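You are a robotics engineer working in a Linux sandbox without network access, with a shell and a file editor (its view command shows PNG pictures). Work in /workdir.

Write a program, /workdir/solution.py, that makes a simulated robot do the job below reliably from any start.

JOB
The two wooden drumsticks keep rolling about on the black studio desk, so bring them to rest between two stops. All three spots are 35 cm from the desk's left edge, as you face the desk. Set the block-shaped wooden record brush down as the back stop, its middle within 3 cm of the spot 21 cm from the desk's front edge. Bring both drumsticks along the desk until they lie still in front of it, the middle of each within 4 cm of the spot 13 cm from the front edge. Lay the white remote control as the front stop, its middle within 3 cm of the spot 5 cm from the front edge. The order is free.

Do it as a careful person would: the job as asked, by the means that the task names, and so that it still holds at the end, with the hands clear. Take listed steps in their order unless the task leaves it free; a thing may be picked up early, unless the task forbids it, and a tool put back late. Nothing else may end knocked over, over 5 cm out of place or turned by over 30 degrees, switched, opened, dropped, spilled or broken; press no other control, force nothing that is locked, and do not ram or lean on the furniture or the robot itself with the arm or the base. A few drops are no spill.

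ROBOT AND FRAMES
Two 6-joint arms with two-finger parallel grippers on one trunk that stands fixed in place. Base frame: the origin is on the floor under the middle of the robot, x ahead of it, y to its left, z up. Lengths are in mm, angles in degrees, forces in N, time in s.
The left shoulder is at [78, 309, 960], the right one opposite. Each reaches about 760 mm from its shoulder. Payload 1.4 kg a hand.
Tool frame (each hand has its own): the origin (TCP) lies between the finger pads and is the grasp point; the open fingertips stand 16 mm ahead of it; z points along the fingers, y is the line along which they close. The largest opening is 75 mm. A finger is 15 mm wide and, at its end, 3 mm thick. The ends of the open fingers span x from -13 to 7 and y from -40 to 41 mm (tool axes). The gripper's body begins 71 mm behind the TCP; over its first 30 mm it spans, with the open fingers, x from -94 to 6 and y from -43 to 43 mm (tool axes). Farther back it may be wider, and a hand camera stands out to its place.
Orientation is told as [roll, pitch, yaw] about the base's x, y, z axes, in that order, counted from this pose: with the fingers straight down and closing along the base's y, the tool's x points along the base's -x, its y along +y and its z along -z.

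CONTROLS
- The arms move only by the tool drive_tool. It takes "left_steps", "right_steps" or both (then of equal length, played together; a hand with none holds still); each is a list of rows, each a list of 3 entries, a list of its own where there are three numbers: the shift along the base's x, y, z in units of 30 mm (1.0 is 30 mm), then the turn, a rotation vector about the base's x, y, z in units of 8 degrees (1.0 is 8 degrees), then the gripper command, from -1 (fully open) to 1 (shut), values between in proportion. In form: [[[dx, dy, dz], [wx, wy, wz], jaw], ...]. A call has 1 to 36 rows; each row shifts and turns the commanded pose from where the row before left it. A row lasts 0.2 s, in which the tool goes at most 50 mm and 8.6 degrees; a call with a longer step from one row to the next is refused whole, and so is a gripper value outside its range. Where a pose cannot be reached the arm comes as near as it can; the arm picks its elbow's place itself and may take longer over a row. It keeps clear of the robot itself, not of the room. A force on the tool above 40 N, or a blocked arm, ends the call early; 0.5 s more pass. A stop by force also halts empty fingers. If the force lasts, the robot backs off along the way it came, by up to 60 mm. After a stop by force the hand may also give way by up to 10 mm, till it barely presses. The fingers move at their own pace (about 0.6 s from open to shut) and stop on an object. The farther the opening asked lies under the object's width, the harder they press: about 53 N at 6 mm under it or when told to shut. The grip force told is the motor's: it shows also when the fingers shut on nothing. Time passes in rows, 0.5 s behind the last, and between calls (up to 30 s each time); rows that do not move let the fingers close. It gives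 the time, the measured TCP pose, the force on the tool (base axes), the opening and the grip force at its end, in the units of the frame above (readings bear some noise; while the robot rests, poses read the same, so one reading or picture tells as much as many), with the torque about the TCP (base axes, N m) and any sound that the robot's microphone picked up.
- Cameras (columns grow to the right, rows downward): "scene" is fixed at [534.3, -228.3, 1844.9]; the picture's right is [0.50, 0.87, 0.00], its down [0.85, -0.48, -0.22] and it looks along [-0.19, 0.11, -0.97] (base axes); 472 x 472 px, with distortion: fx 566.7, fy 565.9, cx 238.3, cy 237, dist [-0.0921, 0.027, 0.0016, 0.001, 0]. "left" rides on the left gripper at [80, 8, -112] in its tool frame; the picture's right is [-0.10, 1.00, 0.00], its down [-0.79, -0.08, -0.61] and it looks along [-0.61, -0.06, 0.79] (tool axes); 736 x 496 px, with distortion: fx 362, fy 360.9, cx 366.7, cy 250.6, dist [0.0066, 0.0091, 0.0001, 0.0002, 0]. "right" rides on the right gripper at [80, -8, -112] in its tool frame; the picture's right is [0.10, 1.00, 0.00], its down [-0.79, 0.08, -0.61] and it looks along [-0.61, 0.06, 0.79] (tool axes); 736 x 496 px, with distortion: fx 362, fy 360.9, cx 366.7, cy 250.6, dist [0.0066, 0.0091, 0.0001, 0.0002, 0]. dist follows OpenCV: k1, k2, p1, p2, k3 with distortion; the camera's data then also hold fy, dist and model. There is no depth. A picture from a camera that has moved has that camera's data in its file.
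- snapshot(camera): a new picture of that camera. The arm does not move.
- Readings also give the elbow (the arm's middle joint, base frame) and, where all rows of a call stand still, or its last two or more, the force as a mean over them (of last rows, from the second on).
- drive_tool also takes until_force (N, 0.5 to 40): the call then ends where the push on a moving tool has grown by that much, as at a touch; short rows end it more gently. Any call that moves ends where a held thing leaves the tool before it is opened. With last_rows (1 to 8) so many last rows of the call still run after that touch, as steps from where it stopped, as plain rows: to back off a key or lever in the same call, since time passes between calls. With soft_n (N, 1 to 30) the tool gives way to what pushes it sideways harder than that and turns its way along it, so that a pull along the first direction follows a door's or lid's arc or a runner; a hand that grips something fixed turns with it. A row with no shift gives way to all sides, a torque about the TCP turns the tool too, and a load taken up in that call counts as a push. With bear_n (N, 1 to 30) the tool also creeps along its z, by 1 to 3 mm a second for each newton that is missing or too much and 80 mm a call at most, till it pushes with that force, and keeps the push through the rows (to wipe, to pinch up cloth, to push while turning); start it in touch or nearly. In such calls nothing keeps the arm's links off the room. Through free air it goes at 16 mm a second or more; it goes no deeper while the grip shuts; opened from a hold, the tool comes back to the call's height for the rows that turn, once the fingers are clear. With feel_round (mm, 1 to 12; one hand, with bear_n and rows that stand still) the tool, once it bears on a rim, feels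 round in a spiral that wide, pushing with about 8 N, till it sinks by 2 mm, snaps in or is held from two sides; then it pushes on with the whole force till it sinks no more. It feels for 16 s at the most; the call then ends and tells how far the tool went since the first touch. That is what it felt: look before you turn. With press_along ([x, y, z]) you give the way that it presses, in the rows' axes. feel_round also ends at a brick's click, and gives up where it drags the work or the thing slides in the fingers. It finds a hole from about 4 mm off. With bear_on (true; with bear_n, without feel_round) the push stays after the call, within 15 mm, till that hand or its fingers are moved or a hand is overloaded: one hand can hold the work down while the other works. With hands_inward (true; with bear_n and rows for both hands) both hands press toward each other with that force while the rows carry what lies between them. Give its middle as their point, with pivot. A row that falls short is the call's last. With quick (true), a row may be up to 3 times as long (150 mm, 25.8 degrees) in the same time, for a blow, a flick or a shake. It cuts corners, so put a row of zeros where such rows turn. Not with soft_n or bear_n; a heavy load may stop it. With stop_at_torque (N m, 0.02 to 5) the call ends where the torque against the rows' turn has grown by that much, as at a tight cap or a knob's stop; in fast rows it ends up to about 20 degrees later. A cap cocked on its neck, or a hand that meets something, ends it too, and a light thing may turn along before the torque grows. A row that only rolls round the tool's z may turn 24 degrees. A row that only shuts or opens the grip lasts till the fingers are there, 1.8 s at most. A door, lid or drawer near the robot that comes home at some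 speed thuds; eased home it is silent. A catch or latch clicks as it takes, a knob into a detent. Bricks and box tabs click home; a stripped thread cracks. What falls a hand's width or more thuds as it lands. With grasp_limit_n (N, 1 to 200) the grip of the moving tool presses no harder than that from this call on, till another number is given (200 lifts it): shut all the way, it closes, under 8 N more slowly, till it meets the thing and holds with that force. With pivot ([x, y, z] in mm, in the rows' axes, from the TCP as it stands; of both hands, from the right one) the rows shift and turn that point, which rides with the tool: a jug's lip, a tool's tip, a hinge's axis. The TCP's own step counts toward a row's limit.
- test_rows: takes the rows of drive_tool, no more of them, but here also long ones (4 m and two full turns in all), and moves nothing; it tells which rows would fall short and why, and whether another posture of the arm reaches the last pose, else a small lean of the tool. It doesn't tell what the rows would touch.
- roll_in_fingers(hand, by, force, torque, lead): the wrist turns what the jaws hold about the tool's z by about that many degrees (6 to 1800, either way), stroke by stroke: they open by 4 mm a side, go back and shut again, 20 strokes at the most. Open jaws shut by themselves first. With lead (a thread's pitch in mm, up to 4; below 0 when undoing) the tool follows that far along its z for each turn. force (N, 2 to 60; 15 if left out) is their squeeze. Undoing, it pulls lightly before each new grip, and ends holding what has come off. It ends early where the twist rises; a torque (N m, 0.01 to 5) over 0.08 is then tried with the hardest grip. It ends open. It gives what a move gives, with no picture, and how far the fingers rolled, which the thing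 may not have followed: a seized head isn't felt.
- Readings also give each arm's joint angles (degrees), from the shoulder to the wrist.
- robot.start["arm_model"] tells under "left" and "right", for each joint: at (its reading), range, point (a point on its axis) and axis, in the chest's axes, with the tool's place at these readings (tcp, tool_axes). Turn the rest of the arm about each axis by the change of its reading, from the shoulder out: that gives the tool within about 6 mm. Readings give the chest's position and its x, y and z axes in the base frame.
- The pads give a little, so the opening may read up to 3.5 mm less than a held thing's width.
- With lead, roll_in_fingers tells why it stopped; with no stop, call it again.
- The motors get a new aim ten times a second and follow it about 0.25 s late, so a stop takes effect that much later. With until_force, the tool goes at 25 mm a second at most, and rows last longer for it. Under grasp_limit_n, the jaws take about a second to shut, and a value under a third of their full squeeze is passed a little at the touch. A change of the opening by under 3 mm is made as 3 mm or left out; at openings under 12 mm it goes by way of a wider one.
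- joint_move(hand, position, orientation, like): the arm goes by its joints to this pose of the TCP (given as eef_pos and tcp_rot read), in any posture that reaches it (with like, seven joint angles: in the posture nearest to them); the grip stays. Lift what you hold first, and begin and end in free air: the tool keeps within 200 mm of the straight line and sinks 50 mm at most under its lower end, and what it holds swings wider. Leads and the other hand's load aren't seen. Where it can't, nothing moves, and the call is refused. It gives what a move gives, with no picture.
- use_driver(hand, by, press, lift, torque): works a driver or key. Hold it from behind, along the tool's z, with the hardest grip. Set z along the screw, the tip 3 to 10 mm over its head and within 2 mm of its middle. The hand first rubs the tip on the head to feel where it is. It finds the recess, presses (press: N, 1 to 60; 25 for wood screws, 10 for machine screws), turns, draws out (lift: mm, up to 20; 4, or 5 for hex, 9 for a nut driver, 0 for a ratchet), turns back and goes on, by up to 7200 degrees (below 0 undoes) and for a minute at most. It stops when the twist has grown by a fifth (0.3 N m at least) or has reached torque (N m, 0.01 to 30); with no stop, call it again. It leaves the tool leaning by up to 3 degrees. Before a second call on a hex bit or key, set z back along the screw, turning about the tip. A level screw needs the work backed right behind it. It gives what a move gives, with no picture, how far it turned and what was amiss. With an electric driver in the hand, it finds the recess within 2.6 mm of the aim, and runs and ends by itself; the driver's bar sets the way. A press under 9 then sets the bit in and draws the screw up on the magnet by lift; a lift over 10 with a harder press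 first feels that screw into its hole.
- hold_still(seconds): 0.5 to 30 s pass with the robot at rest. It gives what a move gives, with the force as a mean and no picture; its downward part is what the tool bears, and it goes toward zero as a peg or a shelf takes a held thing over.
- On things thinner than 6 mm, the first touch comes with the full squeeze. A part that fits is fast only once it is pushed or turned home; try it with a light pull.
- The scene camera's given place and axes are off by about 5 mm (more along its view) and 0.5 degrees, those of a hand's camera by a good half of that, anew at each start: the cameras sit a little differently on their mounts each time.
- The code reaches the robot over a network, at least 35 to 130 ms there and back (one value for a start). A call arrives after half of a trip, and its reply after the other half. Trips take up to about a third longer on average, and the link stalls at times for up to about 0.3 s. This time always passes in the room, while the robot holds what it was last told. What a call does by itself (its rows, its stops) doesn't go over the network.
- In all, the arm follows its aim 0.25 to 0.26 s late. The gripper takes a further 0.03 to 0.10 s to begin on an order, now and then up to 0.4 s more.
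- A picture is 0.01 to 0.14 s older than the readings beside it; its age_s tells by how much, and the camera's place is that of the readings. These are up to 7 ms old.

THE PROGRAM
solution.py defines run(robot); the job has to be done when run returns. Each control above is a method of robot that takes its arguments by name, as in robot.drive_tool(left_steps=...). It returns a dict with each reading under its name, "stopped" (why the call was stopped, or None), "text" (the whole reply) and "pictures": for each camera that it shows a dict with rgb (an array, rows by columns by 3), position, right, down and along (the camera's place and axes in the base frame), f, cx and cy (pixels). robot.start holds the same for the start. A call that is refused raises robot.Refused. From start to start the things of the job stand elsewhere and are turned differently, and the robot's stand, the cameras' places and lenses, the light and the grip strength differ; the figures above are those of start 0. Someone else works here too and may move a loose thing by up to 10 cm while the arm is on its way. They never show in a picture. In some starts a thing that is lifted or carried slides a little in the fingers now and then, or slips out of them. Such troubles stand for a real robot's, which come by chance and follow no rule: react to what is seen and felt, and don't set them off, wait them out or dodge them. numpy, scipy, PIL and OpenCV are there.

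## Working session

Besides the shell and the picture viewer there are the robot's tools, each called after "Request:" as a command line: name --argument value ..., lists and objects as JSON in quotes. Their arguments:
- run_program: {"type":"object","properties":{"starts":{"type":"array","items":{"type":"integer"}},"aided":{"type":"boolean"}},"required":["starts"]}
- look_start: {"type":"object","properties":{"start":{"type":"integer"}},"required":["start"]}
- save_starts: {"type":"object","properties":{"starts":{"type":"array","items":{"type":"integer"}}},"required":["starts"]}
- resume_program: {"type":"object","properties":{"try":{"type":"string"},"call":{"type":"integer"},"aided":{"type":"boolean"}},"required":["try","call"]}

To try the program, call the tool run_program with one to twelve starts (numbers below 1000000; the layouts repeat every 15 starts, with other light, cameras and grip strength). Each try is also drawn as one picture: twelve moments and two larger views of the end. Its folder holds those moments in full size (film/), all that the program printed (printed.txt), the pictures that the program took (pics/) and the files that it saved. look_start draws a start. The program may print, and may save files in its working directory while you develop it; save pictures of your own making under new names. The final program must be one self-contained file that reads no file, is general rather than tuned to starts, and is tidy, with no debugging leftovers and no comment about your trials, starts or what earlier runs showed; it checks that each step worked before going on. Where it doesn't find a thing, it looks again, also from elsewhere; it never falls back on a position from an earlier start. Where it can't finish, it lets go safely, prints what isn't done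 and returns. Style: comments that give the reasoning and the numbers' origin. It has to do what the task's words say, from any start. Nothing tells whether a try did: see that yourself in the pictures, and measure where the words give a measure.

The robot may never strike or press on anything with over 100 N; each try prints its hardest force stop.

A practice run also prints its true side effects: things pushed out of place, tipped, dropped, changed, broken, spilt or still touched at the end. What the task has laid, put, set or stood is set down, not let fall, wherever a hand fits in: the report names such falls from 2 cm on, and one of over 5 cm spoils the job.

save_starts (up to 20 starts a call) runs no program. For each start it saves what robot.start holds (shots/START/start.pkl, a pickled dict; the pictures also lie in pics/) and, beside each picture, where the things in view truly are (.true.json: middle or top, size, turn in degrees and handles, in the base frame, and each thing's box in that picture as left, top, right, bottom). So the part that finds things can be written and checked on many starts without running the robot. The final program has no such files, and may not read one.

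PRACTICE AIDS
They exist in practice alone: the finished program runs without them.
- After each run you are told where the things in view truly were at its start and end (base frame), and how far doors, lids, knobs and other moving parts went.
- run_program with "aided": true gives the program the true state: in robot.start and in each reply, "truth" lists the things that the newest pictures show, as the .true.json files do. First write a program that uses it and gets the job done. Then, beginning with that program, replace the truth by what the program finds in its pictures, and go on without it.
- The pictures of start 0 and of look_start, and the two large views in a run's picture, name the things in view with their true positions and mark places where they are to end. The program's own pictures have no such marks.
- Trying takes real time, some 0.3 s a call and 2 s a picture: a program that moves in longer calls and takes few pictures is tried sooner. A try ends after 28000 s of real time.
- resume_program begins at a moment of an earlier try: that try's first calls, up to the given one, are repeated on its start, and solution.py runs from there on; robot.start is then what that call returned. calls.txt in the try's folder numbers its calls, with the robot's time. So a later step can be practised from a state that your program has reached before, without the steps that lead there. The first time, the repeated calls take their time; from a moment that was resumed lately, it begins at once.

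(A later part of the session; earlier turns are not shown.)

```bash
cd /workdir && cat build.sh && wc -l p*.py dbg.py && cat p1_head.py p2_see.py
```

```text
#!/bin/bash
cd /workdir
cat p1_head.py p2_see.py p3_plan.py p4_act.py dbg.py > sol_dev.py
if [ "$1" = dbg ]; then cp sol_dev.py solution.py
else cat p1_head.py p2_see.py p3_plan.py p4_act.py | grep -v 'DBG\.append' > solution.py; fi
python3 -c "import ast;ast.parse(open('solution.py').read())"
   92 p1_head.py
  270 p2_see.py
  232 p3_plan.py
  367 p4_act.py
   67 dbg.py
 1028 total
"""Bring two drumsticks to rest between a record brush and a remote control.

The program goes round one loop: with both arms drawn back it measures the desk and the four
things in the scene camera, moves one thing that is not at its spot, and looks again.  A thing
that slipped, or that someone has moved, is thus simply found at a new place.

A pose on the desk is (x, y, direction of the long side in radians), in the base frame.
"""
from collections import defaultdict
from typing import NamedTuple

import cv2
import numpy as np
from scipy.spatial.transform import Rotation

DESK_Z = 780.0           # height of the desk's top; each grasp feels for it as well
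FROM_LEFT = 350.0        # all three spots, from the task
EDGE_LEAN = 0.11         # the desk's left edge runs outward by this much per mm of depth
STICK_SPACING = 34.0     # leaves 20 mm between the sticks, for a finger to open in
MARGIN = 8.0             # the least gap that is planned between two things
FINGER_ROOM = 12.0       # how far an open finger stands off a thing where nothing is beside it
HOVER = 55.0             # fingertips over the desk on arrival: the brush's height and the arm's sag
CARRY = 14.0             # a block is carried no higher than it takes to clear the desk
MOST_MOVES = 20          # four are needed, and a few more where things block each other
GRIP_FORCE = 22.0        # many times the weight of any of the things
LEFT, RIGHT = 1, -1


class Kind(NamedTuple):
    """A thing's own measures and the task's measures for it, in mm."""
    name: str
    length: float
    width: float
    height: float
    from_front: float
    tolerance: float


BRUSH = Kind("record brush", 110, 35, 30, 210, 30)
STICK = Kind("drumstick", 405, 14, 14, 130, 40)
REMOTE = Kind("remote control", 120, 40, 14, 50, 30)


# ---------------------------------------------------------------- geometry on the desk

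def axes(angle):
    """Unit vectors along a direction and to its left."""
    c, s = np.cos(angle), np.sin(angle)
    return np.stack([c, s], -1), np.stack([-s, c], -1)


def half_turn(angle):
    """The shortest turn that does the same to a thing whose ends count alike."""
    return (angle + np.pi / 2) % np.pi - np.pi / 2


def placed(poses, points):
    """Points given in a thing's own axes, for each of its poses."""
    poses = np.asarray(poses)[..., None, :]
    along, across = axes(poses[..., 2])
    return poses[..., :2] + points[:, :1] * along + points[:, 1:] * across


def relative(pose, points):
    """Points in a thing's own axes."""
    return (points - pose[:2]) @ np.stack(axes(pose[2]), -1)


def grid(*ranges):
    """All combinations of the given values, one to a row."""
    return np.stack(np.meshgrid(*ranges, indexing="ij"), -1).reshape(-1, len(ranges))


def spread(half, step):
    """Values from -half to half."""
    return np.linspace(-half, half, int(round(2 * half / step)) + 1)


class Desk(NamedTuple):
    """The desk's own frame: depth from its front edge, and distance from its left edge."""
    corner: np.ndarray   # a pose whose direction points to the back

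    def measure(self, points):
        """Points as (from the front edge, from the left edge)."""
        return relative(self.corner, points) * [1, -1]

    def pose(self, from_front, from_left):
        """The pose of a thing that lies there, parallel to the front edge."""
        middle = placed(self.corner, np.array([[from_front, -from_left]]))[0]
        return np.array([*middle, self.corner[2] + np.pi / 2])


# ---------------------------------------------------------------- seeing

# Weights of the logarithms of red, green and blue.  Their sums are above zero because both
# things are also lighter than the desk.
YELLOW = np.float32([0.55, 0.8, -1])
BLUE = np.float32([0.1, -0.8, 1])


def project(picture, points):
    """Pixels of base-frame points, by OpenCV's lens model; far outside for points not in view."""
    rays = points - np.asarray(picture["position"])
    depth = np.maximum(rays @ picture["along"], 1.0)
    x, y = rays @ picture["right"] / depth, rays @ picture["down"] / depth
    k1, k2, p1, p2, k3 = picture["dist"]
    r2 = np.minimum(x * x + y * y, 2.0)     # beyond any picture's corner the model is void
    radial = 1 + r2 * (k1 + r2 * (k2 + r2 * k3))
    u = x * radial + 2 * p1 * x * y + p2 * (r2 + 2 * x * x)
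    v = y * radial + p1 * (r2 + 2 * y * y) + 2 * p2 * x * y
    return np.stack([picture["f"] * u + picture["cx"], picture["fy"] * v + picture["cy"]], -1)


class TopView:
    """A picture redrawn on a level plane at 1 mm a pixel.

    It holds the logarithms of the colours, so that differences in it depend neither on the
    exposure nor on the colour cast.  What the camera does not see is NaN.
    """

    def __init__(self, picture, height, low=(200, -760), high=(700, 460)):
        self.low = np.floor(low)
        self.eye = np.asarray(picture["position"]) - [0, 0, DESK_Z + height]
        xs, ys = np.arange(self.low[0], high[0]), np.arange(self.low[1], high[1])
        self.points = grid(xs, ys).reshape(len(xs), len(ys), 2)
        level = np.full((len(xs), len(ys), 1), DESK_Z + height)
        pixels = project(picture, np.concatenate([self.points, level], -1)).astype(np.float32)
        # The 10 grey levels keep the grain of near-black pixels from counting as colour.
        colours = np.log(cv2.GaussianBlur(picture["rgb"].astype(np.float32), (0, 0), 0.6) + 10)
        if "hidden" in picture:
            colours[picture["hidden"]] = np.nan
        self.colours = cv2.remap(colours, pixels, None, cv2.INTER_LINEAR,
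                                 borderValue=(np.nan,) * 3)

    def at(self, image, points):
        """The values of an image of this view at points on the plane."""
        index = np.rint(points - self.low).astype(int)
        rows, columns = index[..., 0], index[..., 1]
        inside = (rows >= 0) & (rows < image.shape[0]) & (columns >= 0) & (columns < image.shape[1])
        values = image[np.where(inside, rows, 0), np.where(inside, columns, 0)]
        values[~inside] = np.nan
        return values


def blur(image, sigma):
    return cv2.GaussianBlur(image, (0, 0), sigma)


def mean_seen(values, axis, least=1):
    """The mean of the values that were seen; NaN where there are too few."""
    count = np.isfinite(values).sum(axis)
    return np.where(count >= least, np.nansum(values, axis) / np.maximum(count, 1), np.nan)


def peak(candidates, scores, width):
    """The middle of the best-scoring candidates, which is finer than their grid."""
    weights = np.exp((scores - scores.max()) / width)
    return weights @ candidates / weights.sum()


def find_front_edge(picture):
    """The front edge as a pose that points to the back, or None.

    It is the longest line with an even, dark top behind it and another colour before it.  The
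    step counts only up to a small limit at each point, since the drumsticks and the piano keys
    under the desk make stronger lines, but shorter ones.
    """
    view = TopView(picture, 0)
    colours = cv2.GaussianBlur(view.colours, (0, 0), sigmaX=3.0, sigmaY=0.8)
    ys = np.arange(-740, 240, 7.0)
    top = np.nanmedian(view.at(colours[..., 1], grid(np.arange(400, 600, 10.0), ys)))

    def scores(lines):
        before, behind, farther = (view.at(colours, placed(lines, grid([depth], ys)))
                                   for depth in (-3, 3, 10))
        step = np.clip(np.linalg.norm(before - behind, axis=-1) / 0.2 - 0.4, 0, 1)
        even = np.clip(1.5 - np.linalg.norm(farther - behind, axis=-1) / 0.2, 0, 1)
        dark = behind[..., 1] < top + 0.7
        return np.nansum(step * (1 + even * dark) / 2, 1) * 7     # mm of edge

    lines = grid(np.arange(230, 500, 2.0), [0], np.radians(spread(12, 0.3)))
    support = scores(lines)
    DBG.append(("front", support.max()))
    if support.max() < 200:
        return None
    lines = lines[support.argmax()] + grid(spread(4, 0.5), [0], np.radians(spread(0.6, 0.1)))
    return peak(lines, scores(lines), 15)


def find_desk(picture, front):
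    """The desk's frame, from where the grey top gives way to the red floor on the left, or None."""
    view = TopView(picture, 0)
    redness = blur(view.colours[..., 0] - view.colours[..., 1], 1.5)
    # Behind the rounded corner and before the notebook, whose own side lies close to the edge.
    depths = np.arange(20, 120, 3.0)
    edge = np.stack([depths, (depths - STICK.from_front) * EDGE_LEAN], -1)
    corners = np.array([[*point, front[2]]
                        for point in placed(front, grid([0], np.arange(60, 430.0)))])

    def band(offsets):
        return mean_seen(np.stack([view.at(redness, placed(corners, edge + [0, offset]))
                                   for offset in offsets]), 0)

    # The step has to show close to the line and farther off, which rules out spots of light.
    steps = np.minimum(band([2, 4, 6]) - band([-2, -4, -6]),
                       band([6, 12, 18]) - band([-8, -16, -24, -32]))
    scores = np.nan_to_num(mean_seen(np.clip(steps, -0.5, 0.5), 1, least=12))
    if scores.max() < 0.08:
        return None
    near = np.abs(np.arange(len(scores)) - scores.argmax()) < 8
    return Desk(peak(corners[near], scores[near], 0.02))


def rim_values(view, image, kind, poses, offsets, width=1.0):
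    """An image's values along a block's four sides, for each pose: [poses, 4 sides, 8 points].

    There is one such array for each offset, which is in mm outward from the (ends, long sides).
    """
    sides = [grid(spread(0.8, 0.23), [sign]) for sign in (1, -1)]
    ends = [grid([sign], spread(0.55, 0.157)) for sign in (1, -1)]
    rim = np.concatenate(sides + ends)
    outward = np.trunc(rim)
    values = []
    for offset in offsets:
        points = placed(poses, rim * [kind.length / 2, width * kind.width / 2] + outward * offset)
        if offset[0] > 0:
            # A side that faces the camera shows below the top, shifted towards the camera's foot.
            to_eye = view.eye[:2] - points
            normals = placed(poses * [0, 0, 1], outward)
            faces_eye = np.sum(to_eye * normals, -1, keepdims=True) > 0
            points = points + faces_eye * to_eye * 0.65 * kind.height / (view.eye[2] + kind.height)
        values.append(view.at(image, points.reshape(len(poses), 4, 8, 2)))
    return values


def turned_about(pose, along, across, degrees):
    """Poses around a pose: all combinations of these shifts in its own axes and these turns."""
    changes = grid(along, across, np.radians(degrees))
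    return np.column_stack([placed(pose, changes[:, :2]), pose[2] + changes[:, 2]])


def find_block(picture, kind, desk):
    """The pose of the brush or the remote, anywhere on the desk, or None.

    Its outline is laid over the picture, and all its sides have to show a step in the colour
    that sets it apart: yellow for the wood, and blue for the white plastic, which is bluer than
    the notebook and the drumsticks.
    """
    view = TopView(picture, kind.height - 2)
    colour = view.colours @ (YELLOW if kind is BRUSH else BLUE)
    if kind is BRUSH:
        colour[(desk.measure(view.points) < 0).any(-1)] = np.nan   # the floor is brown too

    def scores(poses, image, margins):
        inner, outer = rim_values(view, image, kind, poses, np.outer([-1, 1], margins))
        sides = mean_seen(np.clip(inner - outer, -0.5, 0.5), 2, least=3)
        # A side out of sight counts as half as plain as the others; two are too many.
        sides = np.where(np.isnan(sides), mean_seen(sides, 1, least=3)[:, None] / 2, sides)
        return np.nan_to_num((sides.mean(1) + sides.min(1)) / 2, nan=-1)

    rough, fine = blur(colour, 2.5), blur(colour, 1.2)
    poses = turned_about(desk.corner, np.arange(0, 290, 7), -np.arange(20, 800, 7), np.arange(0, 180, 10))
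    found = np.concatenate([scores(part, rough, [7, 7]) for part in np.array_split(poses, 20)])
    poses = turned_about(poses[found.argmax()], spread(10, 1), spread(10, 1), spread(10, 1))
    found = scores(poses, fine, [6, 4])
    DBG.append((kind.name, found.max()))
    return peak(poses, found, 0.012) if found.max() > 0.24 else None


def find_block_closely(picture, kind, near):
    """The pose of the brush or the remote near a given pose, in a hand's picture, or None.

    From there the lamps glare on the desk and on the wood, so colour alone does not do: an edge
    also has to be sharp, with an even colour along its inside.  The width is left free, since
    a few mm of error in the hand's height change it by a tenth.
    """
    view = TopView(picture, kind.height - 4, near[:2] - 170, near[:2] + 170)

    def tint(colours):
        return colours @ YELLOW if kind is BRUSH else colours.min(-1)

    def change(a, b):
        return np.linalg.norm(a - b, axis=-1)

    def scores(poses, image, margins, width):
        inner, outer, beyond = rim_values(view, image, kind, poses, np.outer([-1, 1, 3], margins), width)
        beyond = np.where(np.isnan(beyond), outer, beyond)
        usual = mean_seen(inner, (1, 2))[:, None, None]
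        step = change(inner, outer) + tint(inner) - tint(outer)
        slope = change(outer, beyond) + np.abs(tint(outer) - tint(beyond))
        edge = np.clip((step - slope) / 2 - 0.3 * change(inner, usual), -0.3, 0.4)
        sides = mean_seen(edge, 2, least=3)
        ends = np.nan_to_num(mean_seen(sides[:, 2:], 1))
        return np.nan_to_num((sides[:, :2].mean(1) + sides[:, :2].min(1) + ends) / 3, nan=-1)

    rough, fine = blur(view.colours, 1.2), blur(view.colours, 0.7)
    poses = turned_about(near, spread(48, 8), spread(57, 3), spread(12, 3))
    found = np.max([scores(poses, rough, [8, 3.5], width) for width in (0.85, 1.02)], 0)
    poses = turned_about(poses[found.argmax()], spread(16, 2), spread(4, 1), spread(4, 1))
    found = np.max([scores(poses, fine, [7, 2], width) for width in (0.82, 0.91, 1, 1.09)], 0)
    DBG.append((kind.name, found.max()))
    return peak(poses, found, 0.01) if found.max() > (0.12 if kind is BRUSH else 0.2) else None


def find_sticks(picture, desk, near=None):
    """The drumsticks in view, the plainest first, each as (pose, play).

    Play is how far along its length the stick may lie from that pose, either way: nothing
    where both its ends are seen.  With a pose given, only the desk around it is searched.
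    """
    bounds = () if near is None else (near[:2] - 130, near[:2] + 130)
    view = TopView(picture, STICK.height / 2, *bounds)
    # The pale wood is bright in both red and green; the floor and the lamps' glare in only one.
    pale = view.colours[..., :2].min(-1)
    unseen = np.isnan(pale)
    if unseen.all():
        return []
    pale = np.where(unseen, np.nanmedian(pale), pale)

    def morph(image, operation, size):
        disc = cv2.getStructuringElement(cv2.MORPH_ELLIPSE, (size, size))
        return cv2.morphologyEx(image, operation, disc)

    # Keep what is bright and narrower than 33 mm: that takes two sticks side by side, but
    # neither the remote nor, with its letters filled in, the keyboard.
    bright = pale - morph(morph(pale, cv2.MORPH_CLOSE, 9), cv2.MORPH_OPEN, 33)
    bright = np.clip((bright - 0.4) / 0.4, 0, 1)
    bright[desk.measure(view.points)[..., 0] < -4] = 0
    solid = morph(bright, cv2.MORPH_OPEN, 5)[::2, ::2]     # without the glint on the desk's edge
    points, weights = view.points[::2, ::2][solid > 0], solid[solid > 0]
    bright[unseen] = np.nan

    sticks = []
    while len(sticks) < 3 and weights.sum() > 100:
        # Hough transform: the band of a stick's width that holds most of the points.
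        angles = np.radians(spread(90, 0.5)) if near is None else near[2] + np.radians(spread(20, 0.5))
        bins = np.rint(axes(angles)[1] @ points.T).astype(int) + 1200
        votes = np.array([np.bincount(row, weights, 2400) for row in bins])
        votes = cv2.GaussianBlur(votes, (0, 1), 4)
        row, column = np.unravel_index(votes.argmax(), votes.shape)
        line = np.array([*(axes(angles[row])[1] * (column - 1200)), angles[row]])

        # The stretch of a stick's length that covers most of what is bright along that line.
        places = np.arange(-1200, 1200.0)
        profile = view.at(bright, placed(line, grid(places, [-2, 0, 2]))).reshape(-1, 3)
        profile = np.fmax.reduce(profile, 1)
        cover = np.convolve(np.nan_to_num(profile, nan=0.1), np.ones(int(STICK.length)), "same")
        fits = places[cover > cover.max() - 2]
        pose = np.array([*placed(line, np.array([[(fits[0] + fits[-1]) / 2, 0]]))[0], line[2]])

        offsets = relative(pose, points)
        own = (np.abs(offsets) < [STICK.length / 2 + 10, STICK.width / 2 + 2]).all(1)
        seen = weights[own].sum() * 4 / STICK.width          # 4 mm^2 to a point
        DBG.append(("stick", seen))
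        if seen < 60:
            break
        slope, shift = np.polyfit(*offsets[own].T, 1, w=np.sqrt(weights[own]))
        pose = pose + [*(axes(pose[2])[1] * shift), np.arctan(slope)]
        if near is not None or seen > 110:
            sticks.append((pose, (fits[-1] - fits[0]) / 2))
        points, weights = points[~own], weights[~own]
    return sticks
```

```bash
cd /workdir && cat p3_plan.py
```

```text
# ---------------------------------------------------------------- planning

class Thing(NamedTuple):
    kind: Kind
    pose: np.ndarray

    def outline(self):
        """Points about 5 mm apart round the thing, in its own axes."""
        length, width = self.kind.length / 2, self.kind.width / 2
        return np.concatenate([grid(spread(length, 5), [-width, width]),
                               grid([-length, length], spread(width, 5))])

    def distance(self, points):
        """How far points lie outside the thing; below zero inside it."""
        beyond = np.abs(relative(self.pose, points)) - [self.kind.length / 2, self.kind.width / 2]
        return np.linalg.norm(np.maximum(beyond, 0), axis=-1) + np.minimum(beyond.max(-1), 0)


def tool_rotation(roll_pitch_yaw):
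    """The tool's axes for an orientation as the readings tell it."""
    fingers_down = Rotation.from_euler("y", 180, degrees=True)
    return Rotation.from_euler("xyz", roll_pitch_yaw, degrees=True) * fingers_down


def unit(vectors):
    return vectors / np.linalg.norm(vectors, axis=-1, keepdims=True)


class Grasp(NamedTuple):
    """How a hand takes a thing by its long sides.  As arrays, the fields stand for many grasps."""
    side: float     # LEFT or RIGHT
    flip: float     # 0 or -180 degrees: at which end of the thing the hand's camera is
    tilt: float     # degrees about the closing line: more reach, and the pads still lie flat
    shift: float    # mm from the thing's middle, along it

    def tool(self, pose, back=0.0):
        """The TCP's place and axes: fingertips on the desk, or drawn back to that height."""
        yaw = np.degrees(pose[2]) + self.flip
        rotation = tool_rotation(np.stack([0 * yaw, self.tilt, yaw], -1))
        x, z = rotation.apply([1, 0, 0]), rotation.apply([0, 0, 1])
        # The fingertips stand 16 mm ahead of the TCP and span -13 to 7 mm along its x.
        height = DESK_Z - 16 * z[..., 2:] + np.maximum(13 * x[..., 2:], -7 * x[..., 2:])
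        middle = pose[:2] + np.multiply.outer(self.shift, axes(pose[2])[0])
        return np.concatenate([middle, height], -1) + back * z / z[..., 2:], rotation

    def held(self, position, rotation):
        """The pose of the thing that a tool at this place holds."""
        closing = rotation.apply([0, 1, 0])
        angle = np.arctan2(-closing[0], closing[1]) - np.radians(self.flip)
        angle = (angle + np.pi / 2) % (2 * np.pi) - np.pi / 2
        return np.array([*(position[:2] - self.shift * axes(angle)[0]), angle])

    def strain(self, pose, back=0.0):
        """How near the arm is to its limits there: 0 at ease, 1 at the last safe pose.

        The lengths are those of robot.start["arm_model"]: upper arm 264, forearm 252, and 74 on
        to where the last two axes cross.  The limits leave room for the corrections on the way.
        """
        position, rotation = self.tool(pose, back)
        x, z = rotation.apply([1, 0, 0]), rotation.apply([0, 0, 1])
        crossing = position - 166.5 * z - 44 * x - [60, 0, 960]
        crossing[..., 1] -= 300 * self.side
        outward = unit(crossing * [1, 1, 0])
        normal = np.cross([0, 0, 1], outward)
        link = unit(z - normal * np.sum(z * normal, -1, keepdims=True))
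        wrist = crossing - 74 * link - 20 * outward
        reach = np.linalg.norm(wrist, axis=-1)
        forearm = np.arcsin(wrist[..., 2] / reach) - np.arccos(
            np.clip((252 ** 2 + reach ** 2 - 264 ** 2) / (2 * 252 * reach), -1, 1))
        bend = np.degrees(forearm - np.arctan2(link[..., 2], np.sum(link * outward, -1)))
        roll = np.degrees(np.arccos(np.sum(x * np.cross(normal, link), -1).clip(-1, 1)))
        # The arm ends at 516 mm of reach, 102 degrees of bend and 118 degrees of roll.
        return np.maximum.reduce([(reach - 420) / 82, (bend - 75) / 23, (roll - 85) / 25, 0 * reach])


def grasp_table(kind):
    """The grasps to choose from, one to a row.

    The tilts end where the gripper's camera or its body would come down to the brush's height.
    """
    shifts = spread(100, 50) if kind is STICK else spread(20, 10)
    return grid([LEFT, RIGHT], [0, -180], np.arange(-32, 25.0, 4), shifts)


class Move(NamedTuple):
    thing: Thing
    others: list
    grasp: Grasp
    way: list       # poses, from where the thing is to where it is to be
    over: float     # the height of what it has to be carried over


def finger_room(desk, thing, shift, others):
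    """How far each finger may stand off the thing's left and right side: half the gap there."""
    signs = np.array([1, -1])
    sides = placed(thing.pose, grid([shift], signs * thing.kind.width / 2))
    # A fingertip that goes down in front of the desk could catch on its edge as it closes.
    room = np.clip(desk.measure(sides)[:, 0] - 3, 5, FINGER_ROOM)
    for other in others:
        along, across = relative(thing.pose, placed(other.pose, other.outline())).T
        beside = np.outer(signs, across[np.abs(along - shift) < 20])
        gaps = np.min(beside, 1, where=beside > 0, initial=np.inf) - thing.kind.width / 2
        # A finger is 3 mm thick at its tip and grows by a quarter of a mm for each mm above it.
        room = np.minimum(room, (gaps - 3 - other.kind.height / 4) / 2)
    return np.maximum(room, -1.5)       # at the least, the tip goes between two that touch


def span(kind, start, end):
    """How far the thing's ends go, at most, between two poses."""
    return np.linalg.norm(end[:2] - start[:2]) + abs(end[2] - start[2]) * kind.length / 2


def ways(desk, start, goal):
    """Ways to the goal: lengthways, across to the goal's depth and lengthways again; or straight."""
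    depth = desk.measure(goal[:2])[0]
    rightward = -axes(desk.corner[2])[1]
    for pull in (0, 50, -50, 100, -100, 150, 225, 300):
        pulled = start + [*(pull * rightward), 0]
        yield [start, pulled, desk.pose(depth, desk.measure(pulled[:2])[1]), goal]
    yield [start, goal]


def plan_move(desk, thing, others, goal, failed):
    """The easiest move of a thing to a goal, or None.  Grasps that have failed count as harder."""
    kind, outline = thing.kind, thing.outline()
    if any(other.distance(placed(goal, outline)).min() < MARGIN for other in others):
        return None

    table = grasp_table(kind)
    grasps = Grasp(*table.T)
    shifts = np.unique(grasps.shift)
    room = np.array([[finger_room(desk, Thing(kind, pose), shift, others).min()
                      for pose in (thing.pose, goal)] for shift in shifts])
    room = room[np.searchsorted(shifts, grasps.shift)]
    effort = ((grasps.tilt / 20) ** 2 + 1.5 * np.abs(grasps.shift) / shifts.max()
              + np.maximum(7 - room, 0).sum(1) / 2 + np.where(room[:, 1] < 3, np.inf, 0))
    for grasp in failed:
        effort += 1.5 * (np.abs(table - grasp) <= [0, 0, 8, 0]).all(1)
    at_ends = np.maximum.reduce([grasps.strain(pose, back)
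                                 for pose in (thing.pose, goal) for back in (0, HOVER)])
    if at_ends.min() > 1:
        return None

    best, best_cost = None, np.inf
    for way in ways(desk, thing.pose, goal):
        legs = list(zip(way, way[1:]))
        poses = np.concatenate([np.linspace(a, b, int(span(kind, a, b) / 8) + 2) for a, b in legs])
        over, tight = 0.0, 0.0
        for other in others:
            gaps = other.distance(placed(poses, outline)).min(1)
            # A thing that starts close to another may leave it, but not come closer.
            if gaps.min() < min(MARGIN, gaps[0] - 1):
                over = max(over, other.kind.height)
            tight = max(tight, min(2 * MARGIN, gaps[0]) - gaps.min())
        if over and kind is STICK:
            continue
        strain = np.maximum.reduce([at_ends] + [grasps.strain(pose, over) for pose in way])
        costs = np.where(strain > 1, np.inf, effort + 3 * strain ** 2)
        costs += over / 4 + min(tight, MARGIN) / 4 + sum(span(kind, a, b) for a, b in legs) / 200
        if kind is STICK and len(legs) == 1:
            costs += 1          # a stick that arrives lengthways has no reason to roll on
        if costs.min() < best_cost:
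            best, best_cost = Move(thing, others, Grasp(*table[costs.argmin()]), way, over), costs.min()
    return best


def shortfall(desk):
    """How far short of the spots to aim: the brush's is at the end of the arms' reach.

    It takes up half of the stops' tolerance at the most, and is the same for all three spots.
    """
    grasps = Grasp(*grasp_table(BRUSH).T)
    return next((short for short in range(5, 15, 2)
                 if grasps.strain(desk.pose(BRUSH.from_front - short, FROM_LEFT), HOVER).min() < 0.87), 15)


def lies_at(thing, goal):
    along, across = np.abs(relative(goal, thing.pose[:2]))
    turn = abs(np.degrees(half_turn(thing.pose[2] - goal[2])))
    if thing.kind is STICK:     # closely across, since the other stick has to pass it
        return along < 15 and across < 7 and turn < 2.5
    return np.hypot(along, across) < 11 and turn < 7


def open_goals(desk, things):
    """What is left to do, in the order back stop, sticks, front stop: {index: goal}."""
    short = shortfall(desk)
    goals = {i: desk.pose(thing.kind.from_front - short, FROM_LEFT) for i, thing in enumerate(things)}
    sticks = [i for i, thing in enumerate(things) if thing.kind is STICK]
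    if len(sticks) == 2 and all(np.linalg.norm(things[i].pose[:2] - goals[i][:2]) < 26
                                and abs(half_turn(things[i].pose[2] - goals[i][2])) < 0.1
                                for i in sticks):
        for i in sticks:
            del goals[i]
    else:
        # The stick farther back gets the back place, unless one already lies in the other's.
        places = [desk.pose(STICK.from_front - short + behind, FROM_LEFT)
                  for behind in (STICK_SPACING / 2, -STICK_SPACING / 2)]
        goals.update(max((list(zip(sticks, order)) for order in (places, places[::-1])),
                         key=lambda pairs: sum(lies_at(things[i], goal) for i, goal in pairs)))
    return goals


def choose_move(desk, things, first, failed):
    """The next move and, if it only clears the way, the kind of thing that it is for; or None."""
    goals = open_goals(desk, things)
    todo = [i for i, goal in goals.items() if not lies_at(things[i], goal)]

    def plan(scene, i, goal):
        return plan_move(desk, scene[i], scene[:i] + scene[i + 1:], goal, failed[scene[i].kind])

    # Things are put aside only on the stretch of desk which the job uses anyway.
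    left_end = FROM_LEFT - STICK.length / 2
    asides = [(i, desk.pose(depth, from_left)) for i, thing in enumerate(things)
              for depth, from_left in grid(np.linspace(REMOTE.from_front, BRUSH.from_front - 15, 6),
                                           np.arange(left_end + thing.kind.length / 2, 720, 30))]
    asides.sort(key=lambda aside: span(things[aside[0]].kind, things[aside[0]].pose, aside[1]))

    for i in sorted(todo, key=lambda i: things[i].kind is not first):
        move = plan(things, i, goals[i])
        if move:
            return move, None
        # Another thing is in the way, or no one arm reaches both ends: look for one move, of
        # this thing or another, after which it can be done.
        for j, pose in [(j, goal) for j, goal in goals.items() if j != i] + asides:
            after = things[:j] + [Thing(things[j].kind, pose)] + things[j + 1:]
            move = plan(after, i, goals[i]) and plan(things, j, pose)
            if move:
                return move, things[i].kind
    return None
```

```bash
cd /workdir && cat p4_act.py
```

```text
# ---------------------------------------------------------------- acting

class Mishap(Exception):
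    """A step did not work.  The hand lets go, and the desk is looked at again."""


class Arm:
    """One arm.  Its joints are soft, so it is steered by its readings rather than by its aim."""

    def __init__(self, robot, side):
        self.robot, self.name = robot, "left" if side == LEFT else "right"
        # Beside the shoulder, where the arm hides no part of the desk from the scene camera.
        place, yaw = ([165, 360, 1000], 30) if side == LEFT else ([165, -400, 1000], -45)
        self.parking = np.array(place, float), tool_rotation([0, 0, yaw])
        self.shoulder = np.array([78, 309 * side, 960])
        self.read(robot.start)
        self.aim = self.position, self.rotation
        self.opening = self.width

    def read(self, reply):
        self.position = np.array(reply[self.name + "_eef_pos"])
        self.rotation = tool_rotation(reply[self.name + "_tcp_rot"])
        self.width = reply[self.name + "_grip_width"]
        self.elbow = np.array(reply[self.name + "_elbow"])

    def drive(self, position, rotation, step=30):
        """Take the aim there in a straight line, that many mm a row."""
        shift = position - self.aim[0]
        turn = np.degrees((rotation * self.aim[1].inv()).as_rotvec())
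        rows = max(np.linalg.norm(shift) / step, np.linalg.norm(turn) / min(8, step / 4))
        rows = int(np.clip(np.ceil(rows), 1, 36))
        row = [(shift / rows / 30).tolist(), (turn / rows / 8).tolist(),
               float(np.clip(1 - 2 * self.opening / 75, -1, 1))]
        reply = self.robot.drive_tool(**{self.name + "_steps": [row] * rows}, grasp_limit_n=GRIP_FORCE)
        self.read(reply)
        if reply["stopped"]:
            self.aim = self.position, self.rotation
            raise Mishap(f"the {self.name} arm was stopped: {reply['stopped']}")
        self.aim = position, rotation

    def rise(self, height):
        self.drive(self.aim[0] + [0, 0, height], self.aim[1], step=5)

    def jaws(self, opening):
        self.opening = opening
        self.drive(*self.aim)

    def holds(self, kind):
        return -4.5 < self.width - kind.width < 3.5      # the pads give by up to 3.5 mm

    def check_grip(self, kind):
        if not self.holds(kind):
            raise Mishap(f"the fingers stand {self.width:.0f} mm apart, not on the {kind.name}")

    def settle(self, position, rotation, level=False):
        """Shift and yaw the aim by what is missing, till the readings agree with that pose.

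        It has to be close only along the closing line.  With level, the aim keeps its height,
        since the fingertips are on the desk.
        """
        # The joints stick and then slip a little too far, so later corrections are held back.
        for share in (1, 0.8, 0.7, 0.7, 0.7, 0.7, 0):
            missing = (position - self.position) * [1, 1, not level]
            yaw = (rotation * self.rotation.inv()).as_rotvec()[2]
            sideways = abs(missing @ rotation.apply([0, 1, 0]))
            if sideways < 2.2 and np.linalg.norm(missing) < 6 and abs(yaw) < np.radians(0.7):
                return
            aim = self.aim[0] + share * missing
            # Friction and sag account for up to 20 mm; with more, something holds the arm back.
            if not share or np.linalg.norm(aim - position) > 35:
                break
            self.drive(aim, Rotation.from_euler("z", share * yaw) * self.aim[1], step=10)
        if np.linalg.norm(missing) > 12:
            raise Mishap(f"the {self.name} hand stays {np.linalg.norm(missing):.0f} mm off its aim")

    def touch_down(self, expected):
        """Go down till the desk stops the hand; tell how far over the expected height that is.

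        The arm gives way by 2 mm for each newton, so 7 mm too low is a light touch.  What the hand
        has not followed is taken back and 3 mm more, which the joints' friction holds: fingertips
        that press on the desk would drag the hand aside as they move.
        """
        lowest = expected - 7
        self.rise(lowest - self.position[2])
        self.rise(self.position[2] - lowest + 3)
        return self.position[2] - expected

    def park(self):
        if np.linalg.norm(self.aim[0] - self.parking[0]) > 1:
            self.drive(*self.parking)

    def limbs(self):
        """The arm as rods (end, end, radius) that enclose it."""
        wrist, hand, camera, fingers = self.position + self.rotation.apply(
            [[-44, 0, -240], [-44, 0, -110], [80, 0, -112], [-10, 0, -10]])
        return [(self.shoulder, self.elbow, 60), (self.elbow, wrist, 55), (wrist, hand, 62),
                (hand, camera, 40), (hand, fingers, 30)]

    def picture(self):
        """The hand camera's picture, with the fingers and the gripper's body marked as hidden."""
        picture = self.robot.snapshot(camera=self.name)["pictures"][self.name]
        hidden = np.zeros(picture["rgb"].shape[:2], np.uint8)
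        finger = np.concatenate([grid([-15, 9], [-2, 5], [18]), grid([-60, 9], [-2, 27], [-72])])
        for sign in (1, -1):
            corners = (finger + [0, self.width / 2, 0]) * [1, sign, 1]
            pixels = project(picture, self.position + self.rotation.apply(corners))
            cv2.fillConvexPoly(hidden, cv2.convexHull(pixels.astype(np.int32)), 1)
        hidden[int(project(picture, self.position + self.rotation.apply([9, 0, -68]))[1]):] = 1
        return {**picture, "hidden": hidden > 0}


def beside(pose, other):
    """What takes a stick's pose square onto another one's line: (x, y, turn)."""
    across = axes(other[2])[1]
    return np.array([*(across * ((other[:2] - pose[:2]) @ across)), half_turn(other[2] - pose[2])])


class Job:
    def __init__(self, robot):
        self.robot = robot
        self.arms = {side: Arm(robot, side) for side in (LEFT, RIGHT)}
        self.desk = None
        self.camera_error = np.zeros(3)
        self.failed = defaultdict(list)      # for each kind of thing, the grasps that went wrong

    def scene(self):
        """The scene camera's picture, with the arms marked as hidden."""
        picture = self.robot.snapshot(camera="scene")["pictures"]["scene"]
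        picture = {**picture, "position": picture["position"] - self.camera_error}
        hidden = np.zeros(picture["rgb"].shape[:2], np.uint8)
        for arm in self.arms.values():
            for *ends, radius in arm.limbs():
                pixels = project(picture, np.array(ends)).astype(int).tolist()
                distance = np.linalg.norm(ends - picture["position"], axis=1).min()
                cv2.line(hidden, *pixels, 1, int(2 * radius * picture["f"] / distance))
        return {**picture, "hidden": hidden > 0}

    def views(self):
        """Pictures of the desk, each taken only if those before it were not enough."""
        for arm in self.arms.values():
            arm.park()
        yield self.scene()
        self.robot.hold_still(seconds=1)
        yield self.scene()
        for side, y in ((LEFT, 200), (LEFT, 50), (RIGHT, -100), (RIGHT, -300), (RIGHT, -500)):
            arm = self.arms[side]
            arm.opening = 75
            arm.drive(np.array([420.0, y, 930]), tool_rotation([0, 0, 0]))
            picture = arm.picture()
            arm.park()
            yield picture

    def survey(self):
        """The things that can be found, in the order of the job: brush, sticks from the back, remote."""
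        blocks, sticks = {BRUSH: None, REMOTE: None}, []
        for picture in self.views():
            if self.desk is None:
                front = find_front_edge(picture)
                self.desk = None if front is None else find_desk(picture, front)
                if self.desk is None:
                    continue
            for kind in blocks:
                if blocks[kind] is None:
                    blocks[kind] = find_block(picture, kind, self.desk)
            found = [pose for pose, play in find_sticks(picture, self.desk) if play < 10][:2]
            sticks = max(sticks, found, key=len)
            if len(sticks) == 2 and all(pose is not None for pose in blocks.values()):
                break
        sticks.sort(key=lambda pose: -self.desk.measure(pose[:2])[0])
        things = [(BRUSH, blocks[BRUSH]), *((STICK, pose) for pose in sticks), (REMOTE, blocks[REMOTE])]
        return [Thing(kind, np.array([*pose[:2], pose[2] % np.pi]))
                for kind, pose in things if pose is not None]

    def look_closely(self, arm, move, offset, within):
        """Where the hand's own camera has the thing, less where the scene camera has it.

        That offset takes up the errors of the scene camera and of the arm's readings alike.  If it
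        differs from the one given by more than so many mm sideways, the thing has moved.
        """
        kind, expected = move.thing.kind, move.thing.pose + offset
        picture = arm.picture()
        if kind is STICK:
            # The ends are out of sight, and the sticks look alike: take the match that accounts
            # for all the lines in view.
            known = [expected] + [other.pose + offset for other in move.others if other.kind is STICK]
            under = np.array([*(expected[:2] + move.grasp.shift * axes(expected[2])[0]), expected[2]])
            lines = [pose for pose, _ in find_sticks(picture, self.desk, under)]

            def misfit(change):
                moved = [pose + [*change[:2], 0] for pose in known]
                return np.hypot(*change[:2]) / 2 + sum(
                    min(np.hypot(*beside(pose, line)[:2]) for pose in moved) for line in lines)

            change = min((beside(expected, line) for line in lines), key=misfit, default=None)
        else:
            pose = find_block_closely(picture, kind, expected)
            change = None if pose is None else pose - expected
        if change is not None:
            # Lengthways the slanted view is no truer than the scene camera, so it counts half.
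            along, across = relative(expected, (expected + change)[:2])
            # The hand is up to 6 degrees off its readings; twice that is no such error.
            if abs(across) < within and abs(along) < within + 18 and abs(change[2]) < np.radians(12):
                return offset + change - [*(axes(expected[2])[0] * along / 2), 0]
        raise Mishap(f"the {kind.name} is no longer where it was seen")

    def line_up(self, arm, move, within):
        """Bring the open fingers just over the thing; return the offset of the close look."""
        (kind, pose), grasp = move.thing, move.grasp
        arm.opening = kind.width + finger_room(self.desk, move.thing, grasp.shift, move.others).sum()
        arm.drive(*grasp.tool(pose, HOVER))
        offset = self.look_closely(arm, move, np.zeros(3), within)
        # The hand's error of angle counts less from close by, and a thing still on the move shows.
        arm.settle(*grasp.tool(pose + offset, kind.height + 10))
        return self.look_closely(arm, move, offset, 7)

    def gauge(self):
        """Find the scene camera's error along x by a close look at the remote or the brush.

        The far spot is near the end of the arms' reach, so the plan has to know where it truly is.
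        """
        things = self.survey()
        for attempt in range(4):
            moves = [plan_move(self.desk, thing, things[:i] + things[i + 1:], thing.pose, [])
                     for i, thing in enumerate(things) if thing.kind is not STICK]
            moves = [move for move in moves if move]
            if not moves:
                return
            move = moves[-1 - attempt % len(moves)]
            arm = self.arms[move.grasp.side]
            try:
                offset = self.line_up(arm, move, 35)[0]
            except Mishap:
                offset = None
            self.back_off(arm, move)
            things = self.survey()
            if offset is not None and any(
                    thing.kind is move.thing.kind and span(thing.kind, thing.pose, move.thing.pose) < 4
                    for thing in things):
                self.camera_error[0] -= offset
                self.desk = Desk(self.desk.corner + [offset, 0, 0])
                return

    def take(self, arm, move):
        """Grip the thing where it lies; return the offset of the close look and the desk's height."""
        (kind, pose), grasp = move.thing, move.grasp
        # The arms' own errors come to some 15 mm; if that was too strict once, allow more.
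        offset = self.line_up(arm, move, min(15 + 4 * len(self.failed[kind]), 35))
        room = finger_room(self.desk, move.thing, grasp.shift, move.others)
        between = pose + offset + [*(axes(pose[2])[1] * (room[0] - room[1]) / 2), 0]
        for back in (kind.height + 10, 5):
            arm.settle(*grasp.tool(between, back))
        ground = arm.touch_down(grasp.tool(between)[0][2])
        if ground > 11:
            raise Mishap("a finger has come down on something")
        arm.jaws(0)
        arm.check_grip(kind)
        return offset, ground

    def watch(self, move, expected):
        """Check that nothing else has been moved, and tell where a held stick truly is."""
        picture = self.scene()
        for other in move.others:
            pose = None if other.kind is STICK else find_block(picture, other.kind, self.desk)
            if pose is not None and np.linalg.norm(pose[:2] - other.pose[:2]) > 20:
                raise Mishap(f"the {other.kind.name} has been moved")
        known = [other.pose for other in move.others if other.kind is STICK]
        seen = expected
        for pose, play in find_sticks(picture, self.desk):
            if any(span(STICK, np.zeros(3), beside(other, pose)) < 14 for other in known):
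                continue
            change = beside(expected, pose)
            if move.thing.kind is not STICK or np.hypot(*change[:2]) > 20 or abs(change[2]) > 0.2:
                raise Mishap("a drumstick has moved")
            seen = expected + change
            if play < 6:
                seen[:2] = pose[:2]
        return seen

    def bring(self, arm, move, offset, ground):
        """Slide a stick along the desk, or carry a block just over it, and set it down."""
        kind, grasp = move.thing.kind, move.grasp
        stations = [move.way[0]]
        for start, end in zip(move.way, move.way[1:]):
            stations.extend(np.linspace(start, end, int(np.ceil(span(kind, start, end) / 90)) + 1)[1:])

        def go(pose, lift):
            position, rotation = grasp.tool(pose + offset)
            arm.settle(position + [0, 0, ground + lift], rotation, level=kind is STICK)
            arm.check_grip(kind)

        if kind is STICK:
            # One degree at the hand is 4 mm at the stick's ends, so the scene camera steers.
            for station in stations[1:] + stations[-1:]:
                held = grasp.held(arm.position, arm.rotation)
                offset = held - self.watch(move, held - offset)
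                go(station, 0)
        else:
            for station in stations:
                go(station, move.over + CARRY)
                self.watch(move, station)
            go(stations[-1], 5)
        arm.touch_down(grasp.tool(stations[-1])[0][2] + ground)

    def let_go(self, arm, move):
        """Open the fingers as far as there is room, and draw them straight back."""
        kind, grasp = move.thing.kind, move.grasp
        room = finger_room(self.desk, Thing(kind, move.way[-1]), grasp.shift, move.others)
        held = grasp.held(arm.position, arm.rotation)
        arm.jaws(kind.width + 2 * room.min())
        # A rising hand trails its aim towards the robot, by about 3 mm.
        arm.drive(grasp.tool(held, HOVER + 10)[0] + [3, 0, 0], arm.aim[1], step=10)

    def back_off(self, arm, move):
        """Set down what is surely still held, open a little and go up.

        Fingers that have lost the remote must not go down again: they would press its keys.
        """
        if arm.opening == 0:
            arm.jaws(0)     # lasts till the fingers have stopped
            if arm.holds(move.thing.kind):
                arm.touch_down(move.grasp.tool(move.way[0])[0][2])
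            arm.jaws(min(arm.width + 14, 75) if arm.width > 5 else 1)
        height = max(DESK_Z + 30 + HOVER - arm.position[2], 0)
        arm.drive(arm.position + [0, 0, height], arm.aim[1], step=10)

    def work(self):
        """Move things till all lie at their spots, or no move is left; return how they lie."""
        self.gauge()
        first = None
        for _ in range(MOST_MOVES):
            things = self.survey()
            choice = choose_move(self.desk, things, first, self.failed) if things else None
            if choice is None:
                # A stick may still be rolling: done is only what looks the same after a wait.
                self.robot.hold_still(seconds=3)
                again = self.survey()
                if len(again) == len(things) and all(
                        np.linalg.norm(a.pose[:2] - b.pose[:2]) < 4 for a, b in zip(things, again)):
                    return again
                continue
            move, first = choice
            arm = self.arms[move.grasp.side]
            try:
                self.bring(arm, move, *self.take(arm, move))
                self.let_go(arm, move)
            except Mishap as mishap:
                print(f"Moving the {move.thing.kind.name}: {mishap}; looking again.")
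                self.failed[move.thing.kind].append(move.grasp)
                self.back_off(arm, move)
        return self.survey()

    def report(self, things):
        for kind, number in ((BRUSH, 1), (STICK, 2), (REMOTE, 1)):
            poses = [thing.pose for thing in things if thing.kind is kind]
            if len(poses) < number:
                print(f"Not done: {number - len(poses)} {kind.name} not found.")
            for pose in poses:
                off = np.linalg.norm(self.desk.measure(pose[:2]) - [kind.from_front, FROM_LEFT])
                verdict = "Done" if off <= kind.tolerance else "Not done"
                print(f"{verdict}: {kind.name} {off:.0f} mm from its spot.")


def run(robot):
    job = Job(robot)
    job.report(job.work())
```

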